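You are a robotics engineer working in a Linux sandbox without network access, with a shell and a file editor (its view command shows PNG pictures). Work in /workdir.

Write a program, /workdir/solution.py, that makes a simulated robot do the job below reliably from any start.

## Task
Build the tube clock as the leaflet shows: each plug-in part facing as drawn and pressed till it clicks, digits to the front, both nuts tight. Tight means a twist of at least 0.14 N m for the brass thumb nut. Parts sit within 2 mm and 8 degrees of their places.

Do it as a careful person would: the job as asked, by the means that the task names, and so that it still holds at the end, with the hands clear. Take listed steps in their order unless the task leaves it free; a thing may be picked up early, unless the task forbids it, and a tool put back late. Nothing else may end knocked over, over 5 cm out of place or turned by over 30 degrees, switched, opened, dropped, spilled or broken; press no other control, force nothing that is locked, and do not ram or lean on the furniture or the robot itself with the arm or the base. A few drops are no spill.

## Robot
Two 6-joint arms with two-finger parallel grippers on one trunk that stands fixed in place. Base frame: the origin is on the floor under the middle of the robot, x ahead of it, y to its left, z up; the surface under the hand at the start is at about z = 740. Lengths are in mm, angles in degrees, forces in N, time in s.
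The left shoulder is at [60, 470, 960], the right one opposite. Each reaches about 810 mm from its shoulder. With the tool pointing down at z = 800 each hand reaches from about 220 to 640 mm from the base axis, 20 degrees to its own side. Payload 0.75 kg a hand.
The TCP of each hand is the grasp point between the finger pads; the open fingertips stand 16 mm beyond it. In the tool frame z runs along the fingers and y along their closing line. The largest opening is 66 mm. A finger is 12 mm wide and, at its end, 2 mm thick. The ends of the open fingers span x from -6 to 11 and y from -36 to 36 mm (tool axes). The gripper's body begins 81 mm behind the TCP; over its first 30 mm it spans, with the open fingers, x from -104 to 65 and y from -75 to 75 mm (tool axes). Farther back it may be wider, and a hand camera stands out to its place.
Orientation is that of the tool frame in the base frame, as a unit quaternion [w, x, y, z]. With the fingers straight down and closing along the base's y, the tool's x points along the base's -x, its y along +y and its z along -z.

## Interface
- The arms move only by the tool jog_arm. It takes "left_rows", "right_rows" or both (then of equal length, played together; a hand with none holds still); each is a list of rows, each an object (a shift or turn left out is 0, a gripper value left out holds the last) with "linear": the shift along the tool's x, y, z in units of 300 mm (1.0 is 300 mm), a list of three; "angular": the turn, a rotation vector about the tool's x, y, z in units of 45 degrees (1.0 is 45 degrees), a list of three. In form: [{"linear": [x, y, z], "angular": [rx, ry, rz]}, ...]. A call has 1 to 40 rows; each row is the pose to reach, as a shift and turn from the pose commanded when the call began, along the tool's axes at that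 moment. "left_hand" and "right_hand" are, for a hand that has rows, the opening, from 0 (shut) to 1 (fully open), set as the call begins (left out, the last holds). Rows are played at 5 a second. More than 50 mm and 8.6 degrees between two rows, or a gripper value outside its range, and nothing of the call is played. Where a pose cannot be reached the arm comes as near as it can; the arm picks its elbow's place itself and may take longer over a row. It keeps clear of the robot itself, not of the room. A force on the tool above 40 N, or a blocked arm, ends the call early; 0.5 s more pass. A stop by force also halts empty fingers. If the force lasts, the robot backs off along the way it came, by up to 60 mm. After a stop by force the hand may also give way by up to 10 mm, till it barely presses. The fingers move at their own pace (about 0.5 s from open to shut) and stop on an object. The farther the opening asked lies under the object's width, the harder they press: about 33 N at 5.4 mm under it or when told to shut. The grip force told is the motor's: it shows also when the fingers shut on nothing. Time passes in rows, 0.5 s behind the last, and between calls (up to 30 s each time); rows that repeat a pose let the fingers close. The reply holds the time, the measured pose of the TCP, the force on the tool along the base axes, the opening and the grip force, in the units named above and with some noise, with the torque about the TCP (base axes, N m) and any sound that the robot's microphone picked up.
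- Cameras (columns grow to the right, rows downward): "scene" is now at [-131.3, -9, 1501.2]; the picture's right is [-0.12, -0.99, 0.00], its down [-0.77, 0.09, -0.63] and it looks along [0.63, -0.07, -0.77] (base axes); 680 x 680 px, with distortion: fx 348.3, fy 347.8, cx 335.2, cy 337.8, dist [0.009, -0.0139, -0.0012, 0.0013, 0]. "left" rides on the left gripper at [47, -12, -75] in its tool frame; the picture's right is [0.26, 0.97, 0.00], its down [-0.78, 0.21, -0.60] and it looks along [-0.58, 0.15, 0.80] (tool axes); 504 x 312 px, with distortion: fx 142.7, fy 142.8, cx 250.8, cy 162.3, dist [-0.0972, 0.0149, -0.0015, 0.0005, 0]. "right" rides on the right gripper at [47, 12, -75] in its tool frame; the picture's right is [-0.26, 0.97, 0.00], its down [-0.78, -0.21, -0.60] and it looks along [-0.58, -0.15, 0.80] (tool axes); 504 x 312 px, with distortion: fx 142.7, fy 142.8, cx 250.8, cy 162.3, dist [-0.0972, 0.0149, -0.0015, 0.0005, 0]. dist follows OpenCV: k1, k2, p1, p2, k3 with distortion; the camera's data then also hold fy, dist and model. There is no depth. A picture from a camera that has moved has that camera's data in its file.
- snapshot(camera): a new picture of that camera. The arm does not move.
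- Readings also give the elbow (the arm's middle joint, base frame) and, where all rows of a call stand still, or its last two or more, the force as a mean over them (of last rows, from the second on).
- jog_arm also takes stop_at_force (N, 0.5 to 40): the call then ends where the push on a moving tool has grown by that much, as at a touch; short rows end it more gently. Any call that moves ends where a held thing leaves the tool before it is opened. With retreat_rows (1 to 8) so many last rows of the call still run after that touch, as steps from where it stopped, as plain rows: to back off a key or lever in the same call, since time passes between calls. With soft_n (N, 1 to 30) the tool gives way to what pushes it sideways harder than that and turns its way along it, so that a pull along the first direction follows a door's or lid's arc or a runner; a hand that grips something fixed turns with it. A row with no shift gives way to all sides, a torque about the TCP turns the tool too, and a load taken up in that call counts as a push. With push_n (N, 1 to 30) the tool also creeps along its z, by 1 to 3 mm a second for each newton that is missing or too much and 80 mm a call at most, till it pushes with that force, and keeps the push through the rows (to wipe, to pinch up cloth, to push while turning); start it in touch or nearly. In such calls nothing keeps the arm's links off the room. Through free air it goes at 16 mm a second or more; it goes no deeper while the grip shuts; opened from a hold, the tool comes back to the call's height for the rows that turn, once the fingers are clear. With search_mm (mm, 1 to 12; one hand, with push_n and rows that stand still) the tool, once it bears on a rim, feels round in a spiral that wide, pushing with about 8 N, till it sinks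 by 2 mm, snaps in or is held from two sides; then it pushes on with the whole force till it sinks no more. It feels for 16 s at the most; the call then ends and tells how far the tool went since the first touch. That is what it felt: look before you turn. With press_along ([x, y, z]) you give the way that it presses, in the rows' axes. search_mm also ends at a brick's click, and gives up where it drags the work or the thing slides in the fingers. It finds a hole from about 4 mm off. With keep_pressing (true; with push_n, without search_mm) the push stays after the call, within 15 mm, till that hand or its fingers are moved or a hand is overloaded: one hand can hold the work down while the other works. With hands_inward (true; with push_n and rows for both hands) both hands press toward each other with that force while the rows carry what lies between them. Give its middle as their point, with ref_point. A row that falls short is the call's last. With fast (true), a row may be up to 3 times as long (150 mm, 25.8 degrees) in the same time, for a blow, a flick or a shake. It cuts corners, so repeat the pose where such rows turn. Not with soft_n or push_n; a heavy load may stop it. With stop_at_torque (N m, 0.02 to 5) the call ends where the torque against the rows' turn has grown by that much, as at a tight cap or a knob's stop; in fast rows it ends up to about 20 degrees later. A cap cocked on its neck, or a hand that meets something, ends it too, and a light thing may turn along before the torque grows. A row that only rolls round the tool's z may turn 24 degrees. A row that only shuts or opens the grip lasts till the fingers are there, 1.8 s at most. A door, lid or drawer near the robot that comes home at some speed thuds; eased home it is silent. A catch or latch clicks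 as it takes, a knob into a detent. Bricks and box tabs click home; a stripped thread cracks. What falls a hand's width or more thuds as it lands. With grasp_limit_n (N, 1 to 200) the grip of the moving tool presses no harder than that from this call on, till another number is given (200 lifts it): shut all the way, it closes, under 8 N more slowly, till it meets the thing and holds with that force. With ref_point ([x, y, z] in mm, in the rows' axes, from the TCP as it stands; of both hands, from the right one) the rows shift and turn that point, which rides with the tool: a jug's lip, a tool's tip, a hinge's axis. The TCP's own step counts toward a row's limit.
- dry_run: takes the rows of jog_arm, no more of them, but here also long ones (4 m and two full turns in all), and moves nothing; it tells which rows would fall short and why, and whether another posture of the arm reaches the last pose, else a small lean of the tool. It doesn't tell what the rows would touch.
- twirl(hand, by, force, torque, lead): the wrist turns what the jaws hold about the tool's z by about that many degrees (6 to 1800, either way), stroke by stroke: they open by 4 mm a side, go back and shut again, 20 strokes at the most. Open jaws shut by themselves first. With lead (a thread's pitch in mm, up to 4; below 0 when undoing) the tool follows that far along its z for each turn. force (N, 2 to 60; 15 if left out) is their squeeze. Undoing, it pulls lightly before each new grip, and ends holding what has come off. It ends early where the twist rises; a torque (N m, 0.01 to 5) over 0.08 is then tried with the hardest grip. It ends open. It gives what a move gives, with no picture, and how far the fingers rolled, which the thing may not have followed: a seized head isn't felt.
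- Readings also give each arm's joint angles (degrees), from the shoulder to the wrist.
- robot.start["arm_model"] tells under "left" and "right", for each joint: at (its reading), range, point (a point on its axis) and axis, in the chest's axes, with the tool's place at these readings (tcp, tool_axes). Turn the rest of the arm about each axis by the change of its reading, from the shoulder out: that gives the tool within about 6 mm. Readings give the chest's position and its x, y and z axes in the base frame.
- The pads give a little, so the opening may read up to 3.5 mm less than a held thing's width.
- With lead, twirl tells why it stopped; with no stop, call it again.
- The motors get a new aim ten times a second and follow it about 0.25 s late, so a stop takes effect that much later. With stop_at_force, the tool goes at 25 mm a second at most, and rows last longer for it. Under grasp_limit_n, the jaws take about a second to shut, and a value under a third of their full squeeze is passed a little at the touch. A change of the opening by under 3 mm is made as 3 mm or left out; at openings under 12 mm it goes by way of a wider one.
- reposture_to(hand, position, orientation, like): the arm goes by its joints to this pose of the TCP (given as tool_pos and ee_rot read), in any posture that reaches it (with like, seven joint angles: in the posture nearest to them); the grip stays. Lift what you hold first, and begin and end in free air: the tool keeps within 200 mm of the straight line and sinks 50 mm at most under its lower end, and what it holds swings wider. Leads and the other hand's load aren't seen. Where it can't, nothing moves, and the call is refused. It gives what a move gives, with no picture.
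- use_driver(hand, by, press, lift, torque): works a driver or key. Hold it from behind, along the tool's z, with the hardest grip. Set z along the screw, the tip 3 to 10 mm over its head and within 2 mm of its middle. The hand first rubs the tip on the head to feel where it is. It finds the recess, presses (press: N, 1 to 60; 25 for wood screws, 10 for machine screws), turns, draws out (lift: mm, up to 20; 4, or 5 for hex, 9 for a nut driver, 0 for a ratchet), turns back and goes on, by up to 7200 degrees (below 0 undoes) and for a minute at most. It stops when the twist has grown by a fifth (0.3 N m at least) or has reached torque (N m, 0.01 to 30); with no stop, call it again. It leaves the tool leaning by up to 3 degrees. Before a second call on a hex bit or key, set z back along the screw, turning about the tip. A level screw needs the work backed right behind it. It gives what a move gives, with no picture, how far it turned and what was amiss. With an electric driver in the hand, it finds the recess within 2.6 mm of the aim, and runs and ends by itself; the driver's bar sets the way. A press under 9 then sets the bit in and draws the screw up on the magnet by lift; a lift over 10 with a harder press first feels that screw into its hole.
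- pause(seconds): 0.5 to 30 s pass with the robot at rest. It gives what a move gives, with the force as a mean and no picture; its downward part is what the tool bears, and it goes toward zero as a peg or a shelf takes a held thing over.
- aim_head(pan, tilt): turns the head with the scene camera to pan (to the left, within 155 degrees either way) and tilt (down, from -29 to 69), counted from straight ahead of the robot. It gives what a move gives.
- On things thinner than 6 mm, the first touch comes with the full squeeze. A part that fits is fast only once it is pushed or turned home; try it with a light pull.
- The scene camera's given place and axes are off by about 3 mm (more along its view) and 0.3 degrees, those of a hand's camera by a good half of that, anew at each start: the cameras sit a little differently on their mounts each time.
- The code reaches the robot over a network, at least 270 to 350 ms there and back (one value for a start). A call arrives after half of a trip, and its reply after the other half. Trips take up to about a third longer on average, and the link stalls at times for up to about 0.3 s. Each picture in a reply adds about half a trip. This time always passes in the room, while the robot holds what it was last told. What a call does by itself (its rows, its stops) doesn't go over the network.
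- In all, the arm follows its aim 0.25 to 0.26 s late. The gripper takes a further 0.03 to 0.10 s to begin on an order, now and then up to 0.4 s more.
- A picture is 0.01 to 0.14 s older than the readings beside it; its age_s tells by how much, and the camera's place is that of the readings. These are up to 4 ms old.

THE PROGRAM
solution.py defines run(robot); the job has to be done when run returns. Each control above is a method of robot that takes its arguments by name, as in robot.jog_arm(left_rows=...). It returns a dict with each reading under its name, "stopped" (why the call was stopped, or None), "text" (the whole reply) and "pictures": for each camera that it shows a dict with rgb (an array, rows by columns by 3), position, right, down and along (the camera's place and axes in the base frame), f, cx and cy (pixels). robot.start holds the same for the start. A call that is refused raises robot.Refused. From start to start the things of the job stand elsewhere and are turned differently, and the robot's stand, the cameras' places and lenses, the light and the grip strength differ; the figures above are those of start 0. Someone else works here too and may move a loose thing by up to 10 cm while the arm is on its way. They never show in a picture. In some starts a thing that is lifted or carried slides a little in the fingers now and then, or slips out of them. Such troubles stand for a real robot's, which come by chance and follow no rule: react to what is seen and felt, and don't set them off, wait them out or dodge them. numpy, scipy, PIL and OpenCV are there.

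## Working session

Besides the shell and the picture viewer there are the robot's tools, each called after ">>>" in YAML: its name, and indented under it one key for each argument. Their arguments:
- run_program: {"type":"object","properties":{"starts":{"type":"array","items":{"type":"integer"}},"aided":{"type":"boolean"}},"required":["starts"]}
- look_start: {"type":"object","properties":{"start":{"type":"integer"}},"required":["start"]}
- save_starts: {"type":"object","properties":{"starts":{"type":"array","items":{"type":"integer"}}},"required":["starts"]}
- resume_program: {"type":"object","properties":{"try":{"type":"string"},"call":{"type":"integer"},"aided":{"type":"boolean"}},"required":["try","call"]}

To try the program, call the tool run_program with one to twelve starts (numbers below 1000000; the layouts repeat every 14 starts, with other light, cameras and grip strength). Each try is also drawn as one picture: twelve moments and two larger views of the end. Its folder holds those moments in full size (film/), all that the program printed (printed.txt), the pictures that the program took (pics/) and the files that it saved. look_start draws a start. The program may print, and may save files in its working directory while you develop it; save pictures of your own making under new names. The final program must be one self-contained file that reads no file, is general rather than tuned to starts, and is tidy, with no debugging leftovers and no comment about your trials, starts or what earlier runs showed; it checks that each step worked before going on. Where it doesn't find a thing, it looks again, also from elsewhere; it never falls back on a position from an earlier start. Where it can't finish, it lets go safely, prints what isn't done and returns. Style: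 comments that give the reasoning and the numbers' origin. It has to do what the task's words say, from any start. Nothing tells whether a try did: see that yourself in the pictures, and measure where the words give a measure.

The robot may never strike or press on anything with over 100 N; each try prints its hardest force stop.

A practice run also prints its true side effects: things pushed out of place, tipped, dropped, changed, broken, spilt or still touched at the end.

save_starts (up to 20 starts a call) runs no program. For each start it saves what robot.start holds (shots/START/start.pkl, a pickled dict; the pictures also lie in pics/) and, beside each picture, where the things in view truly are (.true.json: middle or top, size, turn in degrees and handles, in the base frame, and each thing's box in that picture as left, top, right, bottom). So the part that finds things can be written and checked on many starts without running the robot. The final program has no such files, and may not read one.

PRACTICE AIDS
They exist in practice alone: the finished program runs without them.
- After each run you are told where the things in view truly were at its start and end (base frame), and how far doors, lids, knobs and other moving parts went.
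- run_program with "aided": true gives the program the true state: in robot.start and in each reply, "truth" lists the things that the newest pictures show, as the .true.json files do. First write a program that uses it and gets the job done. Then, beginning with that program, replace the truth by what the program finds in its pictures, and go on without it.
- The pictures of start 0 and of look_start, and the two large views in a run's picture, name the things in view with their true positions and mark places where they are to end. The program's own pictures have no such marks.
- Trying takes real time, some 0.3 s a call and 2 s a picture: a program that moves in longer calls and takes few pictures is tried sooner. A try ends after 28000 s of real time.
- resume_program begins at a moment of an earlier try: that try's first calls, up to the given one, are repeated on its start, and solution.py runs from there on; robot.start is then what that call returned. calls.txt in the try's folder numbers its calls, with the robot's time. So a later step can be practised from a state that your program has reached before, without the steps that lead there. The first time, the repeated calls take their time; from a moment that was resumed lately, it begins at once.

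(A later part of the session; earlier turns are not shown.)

View /workdir/v/a.png

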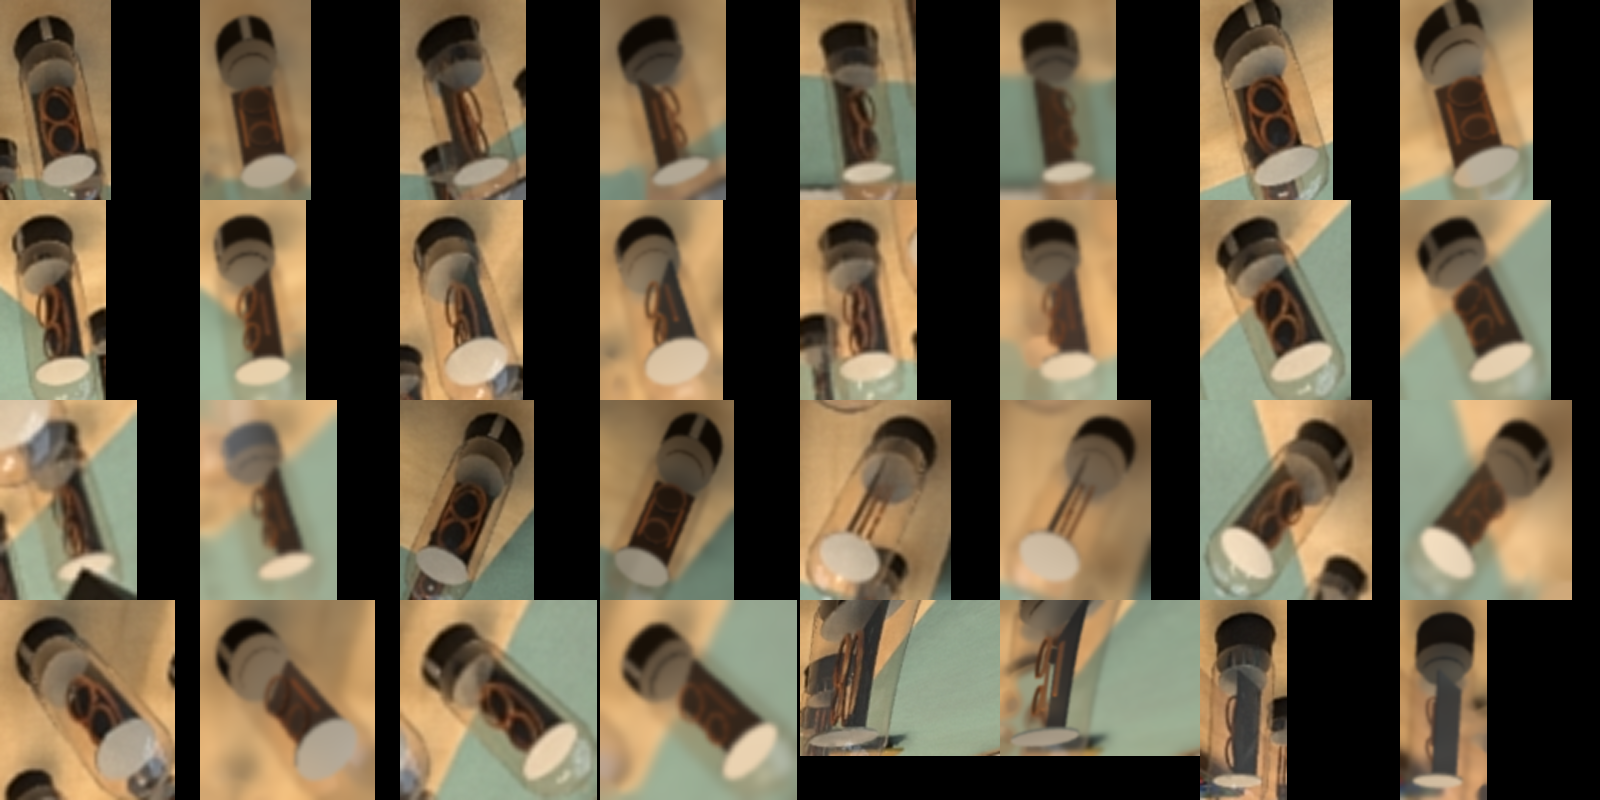

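```bash
cd /workdir; ls; ls src dev runs; wc -l src/*.py dev/*.py; cat dev/build.sh
```

```text
dev
pics
runs
shots
solution.py
src
start0
v
dev:
ba.pkl
ba1.py
ba2.py
baseP.pkl
baseP0.pkl
baseP1.pkl
basefit.pkl
basefit.py
basefit2.py
basefit3.py
basefit4.py
build.sh
common.py
e1.py
e10.py
e11.py
e12.py
e13.py
e14.py
e15.py
e2.py
e3.py
e4.py
e5.py
e6.py
e7.py
e8.py
e9.py
fing.pkl
fingers.py
fingers2.py
fingers3.py
gam.py
gam2.py
h.py
j1.py
j2.py
j3.py
j4.py
k1.py
kin1.pkl
kin1.py
kin2.py
kin3.py
lay.py
lib0.py
o1.txt
parts.py
pl.py
pl2.py
shape.py
show.py
t1.py
tube.py
view.py

runs:
002_start3
003_start0
004_start3
005_start3
006_start3
006_start7
007_start3
008_start3
008_start9
009_start3
010_start3
011_start3
012_start3
013_start3
014_start3
015_start3
016_start3
017_start3
018_start3
019_start3
020_start3
021_start3
022_start3
023_start3

src:
10_geom.py
20_vision.py
30_things.py
40_look.py
50_arm.py
55_room.py
60_calib.py
    76 src/10_geom.py
   324 src/20_vision.py
    62 src/30_things.py
    74 src/40_look.py
   252 src/50_arm.py
    73 src/55_room.py
    41 src/60_calib.py
    12 dev/ba1.py
    37 dev/ba2.py
    37 dev/basefit.py
    26 dev/basefit2.py
    12 dev/basefit3.py
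    32 dev/basefit4.py
    17 dev/common.py
    17 dev/e1.py
    23 dev/e10.py
    19 dev/e11.py
    22 dev/e12.py
    16 dev/e13.py
    14 dev/e14.py
    23 dev/e15.py
    17 dev/e2.py
    13 dev/e3.py
    24 dev/e4.py
    35 dev/e5.py
    18 dev/e6.py
    39 dev/e7.py
    21 dev/e8.py
    16 dev/e9.py
    35 dev/fingers.py
    72 dev/fingers2.py
    50 dev/fingers3.py
    25 dev/gam.py
    18 dev/gam2.py
   119 dev/h.py
    17 dev/j1.py
    14 dev/j2.py
    14 dev/j3.py
    18 dev/j4.py
    22 dev/k1.py
    10 dev/kin1.py
    44 dev/kin2.py
    17 dev/kin3.py
    22 dev/lay.py
    59 dev/lib0.py
    31 dev/parts.py
    13 dev/pl.py
    19 dev/pl2.py
    25 dev/shape.py
     9 dev/show.py
    20 dev/t1.py
    26 dev/tube.py
    17 dev/view.py
  2108 total
#!/bin/bash
cd /workdir; cat src/[0-9]*.py "$@" > solution.py
```

```bash
cd /workdir; cat src/10_geom.py src/20_vision.py
```

```text
import time

import cv2
import numpy as np
from scipy.ndimage import map_coordinates
from scipy.optimize import least_squares
from scipy.spatial.transform import Rotation

# ----------------------------------------------------------------------------
# Poses.  A pose is a 4 x 4 matrix; lengths are in mm, angles in degrees.
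# ----------------------------------------------------------------------------

X, Y, Z = np.eye(3)


def turn(vector):
    """The 3 x 3 matrix of a rotation vector."""
    return cv2.Rodrigues(np.radians(np.asarray(vector, float)))[0]


def turn_of(matrix):
    """The rotation vector of a rotation matrix or a pose."""
    return Rotation.from_matrix(matrix[:3, :3]).as_rotvec(degrees=True)


def pose(place=(0, 0, 0), axes=None):
    out = np.eye(4)
    out[:3, 3] = place
    if axes is not None:
        out[:3, :3] = axes[:3, :3]
    return out


def level(x, y, z, yaw=0.0):
    """The pose of a thing that stands upright."""
    return pose((x, y, z), turn(Z * yaw))


def inv(frame):
    return pose(-frame[:3, :3].T @ frame[:3, 3], frame[:3, :3].T)


def carry(frame, points):
    """Points given in a frame, as seen from outside of it."""
    return np.asarray(points, float) @ frame[:3, :3].T + frame[:3, 3]


def shifted(frame, by):
    return pose(frame[:3, 3] + by, frame)


def nudged(frame, step):
    """A frame shifted by step[:3] and turned about its origin by step[3:]."""
    return pose(frame[:3, 3] + step[:3], turn(step[3:]) @ frame[:3, :3])


def gap(frame, other):
    """The step that takes other to frame."""
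    return np.r_[frame[:3, 3] - other[:3, 3], turn_of(frame[:3, :3] @ other[:3, :3].T)]


def yaw_of(frame):
    return np.degrees(np.arctan2(frame[1, 0] - frame[0, 1], frame[0, 0] + frame[1, 1]))


def tilt_of(frame):
    return np.degrees(np.arccos(np.clip(frame[2, 2], -1, 1)))


def wrap(angle, period=360.0):
    return (angle + period / 2) % period - period / 2


def norm(vector):
    return float(np.linalg.norm(vector))


# ----------------------------------------------------------------------------
# Seeing.  A thing is measured by drawing its model as the camera would see it
# and moving the model until drawing and picture agree.
# ----------------------------------------------------------------------------

# Four rays a pixel, on a turned grid so that edges fall in quarter-pixel steps.
SUB_PIXELS = np.array([(-1, -3), (3, -1), (1, 3), (-3, 1)]) / 8.0
FAR = np.float32(1e6)
SHEEN = 6


def blur(image, sigma):
    if sigma <= 0:
        return image
    return cv2.GaussianBlur(image, (0, 0), sigma, borderType=cv2.BORDER_REPLICATE).reshape(image.shape)


def grow(mask, pixels):
    disc = cv2.getStructuringElement(cv2.MORPH_ELLIPSE, (2 * pixels + 1, 2 * pixels + 1))
    return cv2.dilate(mask.astype(np.uint8), disc) > 0


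class Lens:
    """A camera's pixels and their rays, with OpenCV's distortion model."""

    def __init__(self, picture):
        self.height, self.width = picture["rgb"].shape[:2]
        self.focus = np.array([picture["f"], picture.get("fy", picture["f"])])
        self.middle = np.array([picture["cx"], picture["cy"]])
        self.dist = np.array(picture.get("dist", np.zeros(5)), float)
        grid = np.stack(np.meshgrid(np.arange(self.width), np.arange(self.height)), -1)
        rays = self.rays(grid)[..., :2]
        by_row, by_column = np.gradient(rays, axis=(0, 1))
        slope = np.stack([by_column, by_row], -1)
        self.flat = rays.astype(np.float32)
        self.sub = np.stack([rays + slope @ offset for offset in SUB_PIXELS]).astype(np.float32)
        self.stretch = np.linalg.inv(slope).astype(np.float32)
        self.blur = 0.8
        self.widest = 1.3 * np.linalg.norm(rays, axis=-1).max()

    def bend(self, flat):
        k1, k2, p1, p2, k3 = self.dist
        x, y = flat[..., 0], flat[..., 1]
        r2 = x * x + y * y
        scale = 1 + r2 * (k1 + r2 * (k2 + r2 * k3))
        return np.stack([x * scale + 2 * p1 * x * y + p2 * (r2 + 2 * x * x),
                         y * scale + 2 * p2 * x * y + p1 * (r2 + 2 * y * y)], -1)

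    def rays(self, pixels):
        wanted = (np.asarray(pixels, float) - self.middle) / self.focus
        flat = wanted.copy()
        for _ in range(25):
            flat -= 0.8 * (self.bend(flat) - wanted)
        return np.concatenate([flat, np.ones_like(flat[..., :1])], -1)

    def pixels(self, points):
        """Where points in the camera's frame fall; those behind it land outside the picture."""
        flat = points[..., :2] / np.maximum(points[..., 2:], 1e-3)
        flat = flat / np.maximum(np.linalg.norm(flat, axis=-1, keepdims=True) / self.widest, 1)
        return self.bend(flat) * self.focus + self.middle

    def window(self, points, margin):
        """The part of the picture that holds these points, as left, top, right, bottom."""
        at = self.pixels(points)
        size = (self.width, self.height)
        return (*np.clip(np.floor(at.min(0) - margin), 0, size).astype(int),
                *np.clip(np.ceil(at.max(0) + margin + 1), 0, size).astype(int))


class Solid:
    """An upright prism.  Its outline and its holes are (x, y, radius) or (x, y, half length, half width).

    top, side and inner name its paints; faces with the same name share one colour.
    A lying one has y and z swapped.
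    """

    def __init__(self, outline, low, high, top, side=None, holes=(), inner=None, lying=False):
        self.outline, self.low, self.high, self.holes = outline, low, high, holes
        self.order = [0, 2, 1] if lying else [0, 1, 2]
        self.top, self.side = top, side or top
        self.inner = inner or self.side
        x, y, a, b = *outline[:3], outline[-1]
        if len(outline) == 3:
            rim = [(1.083 * np.cos(t), 1.083 * np.sin(t)) for t in np.arange(8) * np.pi / 4]
        else:
            rim = [(i, j) for i in (-1, -0.5, 0, 0.5, 1) for j in (-1, 1)]
        self.corners = np.array([(x + a * i, y + b * j, z) for i, j in rim for z in (low, high)])[:, self.order]

    def moved(self, *by):
        x, y, z = np.take(by, self.order)

        def shift(shape):
            return (shape[0] + x, shape[1] + y) + tuple(shape[2:])
        return Solid(shift(self.outline), self.low + z, self.high + z, self.top, self.side,
                     [shift(hole) for hole in self.holes], self.inner, self.order[1] == 2)


def crossing(shape, eye, dx, dy):
    """Where rays enter and leave an upright outline, and whether they do so through its ends."""
    ex, ey = np.float32(eye[0] - shape[0]), np.float32(eye[1] - shape[1])
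    if len(shape) == 3:
        square = dx * dx + dy * dy
        middle = -(ex * dx + ey * dy) / square
        rest = np.float32(shape[2] ** 2) * square - (ex * dy - ey * dx) ** 2
        half = np.sqrt(np.maximum(rest, 0)) / square
        return np.where(rest > 0, middle - half, FAR), middle + half, False, False
    mid_x, mid_y = -ex / dx, -ey / dy
    half_x, half_y = np.float32(shape[2]) / np.abs(dx), np.float32(shape[3]) / np.abs(dy)
    in_x, in_y, out_x, out_y = mid_x - half_x, mid_y - half_y, mid_x + half_x, mid_y + half_y
    return np.maximum(in_x, in_y), np.minimum(out_x, out_y), in_x > in_y, out_x < out_y


def draw(solids, seen, lens, window):
    """Casts rays at solids whose pose in the camera's frame is seen.

    Gives each ray's face number (0: none) and depth, and the faces as (paint, kind).
    """
    left, top, right, bottom = window
    flat = lens.sub[:, top:bottom, left:right]
    axes = seen[:3, :3].astype(np.float32)
    rays = [flat[..., 0] * axes[0, k] + flat[..., 1] * axes[1, k] + axes[2, k] for k in range(3)]
    for ray in rays:
        ray[np.abs(ray) < 1e-6] = 1e-6
    depth = np.full(flat.shape[:3], FAR, np.float32)
    label = np.zeros(flat.shape[:3], np.int32)
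    faces = {None: 0}

    def face(paint, kind):
        return faces.setdefault((paint, kind), len(faces))

    def wall(paint, kind, ends):
        if ends is False:
            return face(paint, kind)
        return np.where(ends, face(paint, kind + " end"), face(paint, kind))

    for solid in solids:
        a, b, c, d = lens.window(carry(seen, solid.corners), 2)
        part = np.s_[:, max(b - top, 0):max(d - top, 0), max(a - left, 0):max(c - left, 0)]
        dx, dy, dz = (rays[k][part] for k in solid.order)
        eye = inv(seen)[solid.order, 3]
        if not dx.size:
            continue
        upper, lower = np.float32(solid.high - eye[2]) / dz, np.float32(solid.low - eye[2]) / dz
        lid, floor = np.minimum(upper, lower), np.maximum(upper, lower)
        enter, leave, ends, _ = crossing(solid.outline, eye, dx, dy)
        hit = np.maximum(lid, enter)
        what = np.where(lid >= enter, face(solid.top, "top"), wall(solid.side, "side", ends))
        for hole in solid.holes:
            enter, beyond, _, ends = crossing(hole, eye, dx, dy)
            inside = (enter < hit) & (hit < beyond)
            hit = np.where(inside, beyond, hit)
            what = np.where(inside, wall(solid.inner, "inner", ends), what)
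        nearer = (hit > 0) & (hit <= np.minimum(floor, leave)) & (hit < depth[part])
        np.copyto(depth[part], hit, where=nearer)
        np.copyto(label[part], what, where=nearer)
    return label, depth, list(faces)[1:]


def corners_of(solids):
    return np.concatenate([solid.corners for solid in solids])


def nominal(faces):
    """The faces' colours under even light; walls get a good half of what tops get."""
    return np.array([np.multiply(PAINTS[paint], 1.0 if kind == "top" else 0.55) for paint, kind in faces],
                    np.float32).reshape(-1, 3)


class Shot:
    """A picture, the pose of its camera and the pixels that show something else than the work."""

    def __init__(self, rgb, lens, camera, hidden=None):
        self.image = np.asarray(rgb, np.float32)
        self.lens, self.camera = lens, camera
        self.hidden = np.zeros(self.image.shape[:2], bool) if hidden is None else hidden

    def pixels(self, points):
        return self.lens.pixels(carry(inv(self.camera), points))

    def on_level(self, pixels, height):
        """The points at that height that show in these pixels."""
        rays = self.lens.rays(pixels) @ self.camera[:3, :3].T
        return self.camera[:3, 3] + rays * (height - self.camera[2, 3]) / rays[..., 2:]

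    def cover(self, solids, frame, margin=2):
        """The pixels that solids at this pose would fill."""
        seen = inv(self.camera) @ frame
        left, top, right, bottom = window = self.lens.window(carry(seen, corners_of(solids)), 2)
        mask = np.zeros_like(self.hidden)
        mask[top:bottom, left:right] = draw(solids, seen, self.lens, window)[0].any(0)
        return grow(mask, margin)

    def without(self, mask):
        return Shot(self.image, self.lens, self.camera, self.hidden | mask)


class Match:
    """A model at one pose, laid over a picture that is softened by soft pixels."""

    def __init__(self, shot, solids, frame, soft=0.0, window=None, stiff=3.0):
        self.frame, self.shot = frame, shot
        self.seen = inv(shot.camera) @ frame
        self.window = window or shot.lens.window(carry(self.seen, corners_of(solids)), 5 + 2.5 * soft)
        left, top, right, bottom = self.window
        self.part = np.s_[top:bottom, left:right]
        self.score = self.shown = self.area = 0.0
        if min(right - left, bottom - top) < 6:
            return
        label, self.depth, self.faces = draw(solids, self.seen, shot.lens, self.window)
        size, count = label.shape[1:], len(self.faces) + 1
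        slots = np.arange(size[0] * size[1]).reshape(size) * count
        shares = np.bincount((slots + label).ravel(), minlength=slots.size * count).astype(np.float32)
        self.sigma = float(np.hypot(shot.lens.blur, soft))
        self.shares = shares = blur(shares.reshape(*size, count) / len(SUB_PIXELS), self.sigma)
        free = (~shot.hidden[self.part]).astype(np.float32)
        self.body = 1 - shares[..., 0]
        self.area = float((self.body * free).sum())
        if self.area < 8:
            return
        self.shown = self.area / float(self.body.sum())
        self.image = self.spread(shot.image[self.part], free, soft)
        # What lies behind the thing is taken to go on from around it.
        around = free * (self.body < 0.04)
        self.ground = self.spread(self.image, around, 1.5 + soft, always=True)
        self.weight = free * (blur(self.body, 1.0 + 0.5 * soft) > 0.02)
        self.paint(stiff)

    @staticmethod
    def spread(image, known, sigma, always=False):
        """A blur that draws on the known pixels alone; with always it fills the whole window."""
        if sigma <= 0:
            return image
        stack = np.dstack([image * known[..., None], known])
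        sums = blur(stack, sigma)
        if always:
            sums += 0.01 * blur(stack, 2.5 * sigma) + 1e-4 * stack.mean((0, 1))
        return sums[..., :3] / np.maximum(sums[..., 3:], 1e-9)

    def paint(self, stiff):
        """Light differs from face to face, so each gets the colour that fits best; stiff pixels' worth
        of its nominal colour keeps the small ones sensible."""
        used = self.weight > 0
        shares = self.shares[used][:, 1:]
        rest = (self.image - self.shares[..., :1] * self.ground)[used]
        expected = nominal(self.faces)
        plain = shares @ expected
        self.gain = (plain * rest).sum() / max((plain * plain).sum(), 1e-6)
        self.colours = np.linalg.solve(shares.T @ shares + stiff * np.eye(len(expected)),
                                       shares.T @ rest + stiff * self.gain * expected).astype(np.float32)
        self.own = self.shares[..., 1:] @ self.colours
        # Sheen and shadow change the colours slowly across a face.
        lit = (self.image - self.shares[..., :1] * self.ground) * self.own * self.weight[..., None]
        sums = blur(np.dstack([lit, self.own ** 2 * self.weight[..., None]]), SHEEN * self.sigma)
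        self.own *= (sums[..., :3] + 20) / (sums[..., 3:] + 20)
        self.drawn = self.own + self.shares[..., :1] * self.ground
        self.error = self.edges(self.image - self.drawn)
        # The score is the share of the picture's edges that the drawing explains.
        left_over = (self.error ** 2).sum(-1)[used].sum()
        self.score = 1 - float(left_over / max((self.edges(self.image) ** 2).sum(-1)[used].sum(), 1e-6))

    def edges(self, image):
        """Takes out slow changes, such as shadows and sheen."""
        known = self.weight[..., None]
        sigma = 2.5 * self.sigma
        return (image - blur(image * known, sigma) / np.maximum(blur(known, sigma), 1e-4)) * known

    def equations(self):
        """The normal equations for a step of the pose (mm and degrees, in the camera's outer frame)."""
        lens, camera = self.shot.lens, self.shot.camera
        reach = int(2 * self.sigma + 1.5)
        depth = self.depth.min(0)
        nearby = cv2.erode(depth, np.ones((2 * reach + 1, 2 * reach + 1), np.uint8))
        depth = np.where(depth < FAR, cv2.erode(depth, np.ones((3, 3), np.uint8)), nearby)
        used = (self.weight > 0) & (depth < FAR)
        slopes = []
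        for axis in (1, 0):
            slope = np.gradient(self.own, axis=axis) - self.ground * np.gradient(self.body, axis=axis)[..., None]
            slopes.append(self.edges(slope)[used])
        flat, depth = lens.flat[self.part][used], depth[used]
        across = np.zeros((len(flat), 2, 3), np.float32)
        across[:, 0, 0] = across[:, 1, 1] = 1
        across[:, :, 2] = -flat
        per_mm = (lens.stretch[self.part][used] @ across / depth[:, None, None]) @ camera[:3, :3].T
        arms = carry(camera, np.c_[flat, np.ones(len(flat))] * depth[:, None]) - self.frame[:3, 3]
        flow = np.concatenate([per_mm, np.radians(np.cross(arms[:, None], per_mm))], -1)
        rows = -np.stack(slopes, -1) @ flow
        error = self.error[used]
        # Errors well above the usual ones come from things that the model lacks, and count less.
        size = blur((self.error ** 2).sum(-1), 1.0)[used] / 3
        usual = max(float(np.median(size)), 2.0)
        weight = 1 / (usual + 0.25 * size) / (4 * np.pi * self.sigma ** 2)
        weighted = (rows * weight[:, None, None]).reshape(-1, 6)
        return weighted.T @ rows.reshape(-1, 6), weighted.T @ error.ravel()


def fit(shots, solids, frame, doubt, softs=(2.0, 0.7, 0.0), prior=None, rounds=4):
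    """Moves solids from frame to where one picture or several show them.

    doubt tells by how many mm and degrees the prior pose may be off.  The answer is the first
    picture's Match, with the pose's information matrix as sure.
    """
    shots = shots if isinstance(shots, list) else [shots]
    prior = frame if prior is None else prior
    pull = np.diag(1 / np.square(np.asarray(doubt, float)))
    sure = pull
    for soft in softs:
        for _ in range(rounds):
            matches = [Match(shot, solids, frame, soft) for shot in shots]
            parts = [match.equations() for match in matches if match.shown]
            if not parts:
                break
            sure = pull + sum(part[0] for part in parts)
            step = np.linalg.solve(sure, sum(part[1] for part in parts) - pull @ gap(frame, prior))
            before = shots[0].pixels(carry(frame, solids[0].corners))
            moved = np.median(np.linalg.norm(
                shots[0].pixels(carry(nudged(frame, step), solids[0].corners)) - before, axis=-1))
            frame = nudged(frame, step * min(1, (1.5 + 1.5 * soft) / max(moved, 1e-6)))
            if moved < 0.06 + 0.2 * soft:
                break
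    best = matches[0]
    best.frame, best.sure = frame, sure
    return best
```

```bash
cd /workdir; cat src/30_things.py src/40_look.py
```

```text
PAINTS = {
    "walnut": (105, 72, 55), "board": (58, 82, 62), "ring": (235, 230, 220), "ring wall": (150, 160, 150),
    "black": (38, 38, 40), "red": (165, 55, 45), "blue": (50, 80, 165), "yellow": (235, 200, 50),
    "silver": (205, 205, 205), "brass": (185, 145, 50), "gold": (205, 165, 70), "pads": (85, 100, 62),
    "hole": (15, 15, 15), "beech": (215, 180, 130), "navy": (30, 35, 80), "white": (235, 235, 235),
    "lead": (220, 215, 205), "legs": (110, 110, 110), "print": (90, 90, 90), "grey": (60, 60, 62),
    "walnut rim": (105, 72, 55), "orange": (190, 105, 50), "mica": (200, 190, 175),
}

FINGER = [np.array(points, float) for points in (
    [(0, 0, 17), (9, 0.4, 18), (9.1, 2.5, 16), (16.4, 18, -20), (13, 3, -26), (22, 25, -44),
     (20, 5.5, -69), (-25, 35, -55), (-28, 8.5, -71)],
    [(20, 11.5, -33), (24, 8, -42), (22, 9, -56), (14, 33, -33), (26, 33, -44), (22.5, 28, -56),
     (-20, 10, -60), (-18, 34, -71)],
    [(-2, 30, -52), (17, 29, -52), (14, 12, -85), (14, 34, -87), (-30, 12, -85), (-30, 45, -85),
     (-27, 10, -55)])]
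FINGER_EDGES = [(np.array([(-3.2, 0.84, 10), (-14.0, 3.78, -20)]), (-1, 0)),
                (np.array([(9.94, 4.24, 12), (13.97, 12.92, -8)]), (0, -1))]


TABLE = 740.0
BOARD, SOCKET_RIM, RING_TOP, STUD_TOP = 16.7, 20.2, 24.0, 52.2
RING_Y, ROW_Y, STUD_X, STUD_Y = -14.0, 17.05, 98.0, 4.0
RINGS = (-74.0, -48.0, -13.0, 13.0, 48.0, 74.0)


def base_model():
    solids = [Solid((0, 0, 109.5, 34.55), 1.9, 13.8, "walnut rim", "walnut"),
              Solid((0, 0, 108.6, 33.65), 13.8, 14.4, "walnut", "walnut rim"), Solid((0, 0, 105, 30.8), 14.4, BOARD, "board")]
    for x in RINGS:
        at = (x, RING_Y)
        solids += [Solid((*at, 11.95), RING_TOP - 0.3, RING_TOP, "ring", holes=[(*at, 10.1)]),
                   Solid((*at, 11.95), BOARD, RING_TOP - 0.3, "ring", "ring wall", [(*at, 10.1)], "ring"),
                   Solid((*at, 10.2), BOARD, 22.5, "lead", "ring wall", [(*at, 8.5)]),
                   Solid((*at, 5.8), BOARD, BOARD + 0.1, "pads", holes=[(*at, 4.2)])]
    for x, inside, paint in ((-55, (18.65, 8.45), "black"), (-2, (15.7, 9.65), "red"),
                             (40, (10.7, 9.65), "blue"), (70, (6.75,), "black")):
        solids.append(Solid((x, ROW_Y, *np.add(inside, 1.6)), BOARD, SOCKET_RIM, paint, holes=[(x, ROW_Y, *inside)]))
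    solids += [Solid(mark, BOARD, BOARD + 0.1, paint) for mark, paint in (
        ((-69, ROW_Y, 2.8), "white"), ((-8.9, ROW_Y, 6.2, 6.2), "yellow"), ((37.6, ROW_Y, 6.2), "silver"))]
    for side in (1, -1):
        stud = (side * STUD_X, STUD_Y, 2.1)
        solids += [Solid(stud, BOARD, 43, "brass"), Solid(stud, 43, STUD_TOP, "gold")]
    return solids


BASE = base_model()
CHIP = [Solid((0, 0, 18, 6.7), 1.7, 7.9, "black"), Solid((0, 0, 18, 7.85), 0.2, 5.2, "legs", holes=[(0, 0, 30, 6.65)]),
        Solid((-14.8, 0, 2.55), 7.9, 8, "white"), Solid((3.15, 0, 11.9, 2.3), 7.9, 8, "print")]
RED = [Solid((0, 0, 15, 9), 0, 5, "black"), Solid((0, 0, 15, 9), 5, 6.9, "red"),
       Solid((-7.25, 0, 6.3, 6.45), 6.9, 14.6, "yellow"), Solid((8.1, 0, 4.4), 6.9, 15.7, "navy"),
       Solid((8.1, 0, 3.85), 15.7, 15.8, "silver")]
BLUE = [Solid((0, 0, 10, 9), 0, 5.2, "black"), Solid((0, 0, 10, 9), 5.2, 7, "blue"),
        Solid((-2.55, 0, 6.3), 7, 10.9, "silver"), Solid((7.4, 0, 1.85, 4.8), 7, 9.3, "grey")]
BUZZER = [Solid((0, 0, 6), 0, 11.9, "black"), Solid((0, 0, 5.5), 11.9, 12, "white")]
SLEEVE = [Solid((0, 0, 7), 0, 19, "grey", "black", [(0, 0, 3.1)], "hole"), Solid((0, 0, 3.2), 0, 3, "hole")]
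NUT = [Solid((0, 0, 10.4), 0.4, 12.3, "brass", holes=[(0, 0, 2.6)], inner="hole"), Solid((0, 0, 2.7), 0, 1.5, "hole")]
PLATE = [Solid((0, 0, 108, 29), 0, 2.8, "gold", holes=[(x, RING_Y, 10.5) for x in RINGS]
               + [(side * STUD_X, STUD_Y, 2.55) for side in (1, -1)])]
RAILS = [Solid((side * 74, 0, 6, 25), -12, 0, "beech") for side in (1, -1)]


def finger_points(points, opening, sign):
    return (points + (0, opening / 2, 0)) * (1, sign, 1)


def finger_mask(lens, mount, opening):
    """The pixels of a hand's picture that its own fingers and body fill."""
    mask = np.zeros((lens.height, lens.width), np.uint8)
    steps = np.linspace(0, 1, 6, endpoint=False)[:, None]
    for piece in FINGER:
        for sign in (1, -1):
            points = carry(inv(mount), finger_points(piece, opening, sign))
            points[:, 2] = np.maximum(points[:, 2], 2)
            flat = (points[:, :2] / points[:, 2:]).astype(np.float32)
            hull = points[cv2.convexHull(flat, returnPoints=False)[:, 0]][:, None]
            rim = (hull * (1 - steps) + np.roll(hull, -1, 0) * steps).reshape(-1, 3)
            cv2.fillPoly(mask, [np.round(lens.pixels(rim) * 8).astype(np.int32)], 1, shift=3)
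    mask[int(0.86 * lens.height):] = 1
    return grow(mask, 2)


def slide(shot, solids, frame, reach, soft=1.0):
    """Slides the model's drawing over the picture by up to reach pixels.

    Gives the best correlation and the pose moved across the line of sight to match.
    """
    seen = inv(shot.camera) @ frame
    left, top, right, bottom = window = shot.lens.window(carry(seen, corners_of(solids)), 3)
    if min(right - left, bottom - top) < 6:
        return 0.0, frame
    label, _, faces = draw(solids, seen, shot.lens, window)
    inside = (label > 0).mean(0, dtype=np.float32) * ~shot.hidden[top:bottom, left:right]
    if inside.sum() < 8:
        return 0.0, frame
    drawn = blur(np.vstack([PAINTS["beech"], nominal(faces)]).astype(np.float32)[label].mean(0), soft + shot.lens.blur)
    drawn = (drawn - Match.spread(drawn, inside, 4 + soft)) * inside[..., None]
    image = Match.spread(shot.image, (~shot.hidden).astype(np.float32), soft + 0.1)
    image = (image - Match.spread(image, (~shot.hidden).astype(np.float32), 4 + soft)) * ~shot.hidden[..., None]
    image = np.pad(image, ((reach, reach), (reach, reach), (0, 0)))[top:bottom + 2 * reach, left:right + 2 * reach]
    energy = cv2.matchTemplate((image ** 2).sum(-1), inside.astype(np.float32), cv2.TM_CCORR)
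    scores = cv2.matchTemplate(image, drawn.astype(np.float32), cv2.TM_CCORR) / np.sqrt(
        (energy + 20 * inside.sum()) * (drawn ** 2).sum() + 1e-6)
    row, column = np.unravel_index(scores.argmax(), scores.shape)
    rows, columns = np.nonzero(inside)
    middle = np.array([left + columns.mean(), top + rows.mean()])
    before, after = shot.lens.rays([middle, middle + (column - reach, row - reach)])
    before, after = before / norm(before), after / norm(after)
    swing = pose(axes=turn(np.degrees(np.cross(before, after))))
    return float(scores.max()), shot.camera @ swing @ seen



def find_mount(lens, grey, mount):
    """Shifts a camera's mount until the open fingers' straight edges fall where the picture shows them."""
    grey, given = blur(grey, 0.7), mount
    for reach in (7, 4, 2.5):
        steps, rows, misses = np.arange(-reach, reach, 0.1), [np.eye(3) * 0.2], [0.2 * gap(given, mount)[:3]]
        for (tip, root), outside in FINGER_EDGES:
            for sign in (1, -1):
                points = finger_points(np.linspace(tip, root, 14), WIDEST, sign)
                at, *others = (lens.pixels(carry(inv(shifted(mount, by)), points)) for by in (0 * X, X, Y, Z))
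                across = (at[-1] - at[0])[::-1] * (1, -1) / norm(at[-1] - at[0])
                across *= np.sign(across @ (np.multiply(outside, (sign, 1))))
                spots = at[:, None] + steps[:, None] * across
                beyond, before = (map_coordinates(grey, (spots + k * across).T[::-1]).T for k in (0.7, -0.7))
                rise = beyond - before
                found = (rise.max(1) > 8) & (rise.argmax(1) % (len(steps) - 1) > 0)
                if found.sum() > 5:
                    for half in np.array_split(np.flatnonzero(found), 2):
                        rows.append([[(other - at)[half].mean(0) @ across for other in others]])
                        misses.append([np.median(steps[rise.argmax(1)[half]])])
        mount = shifted(mount, np.linalg.lstsq(np.vstack(rows), np.concatenate(misses), rcond=None)[0])
    return mount
```

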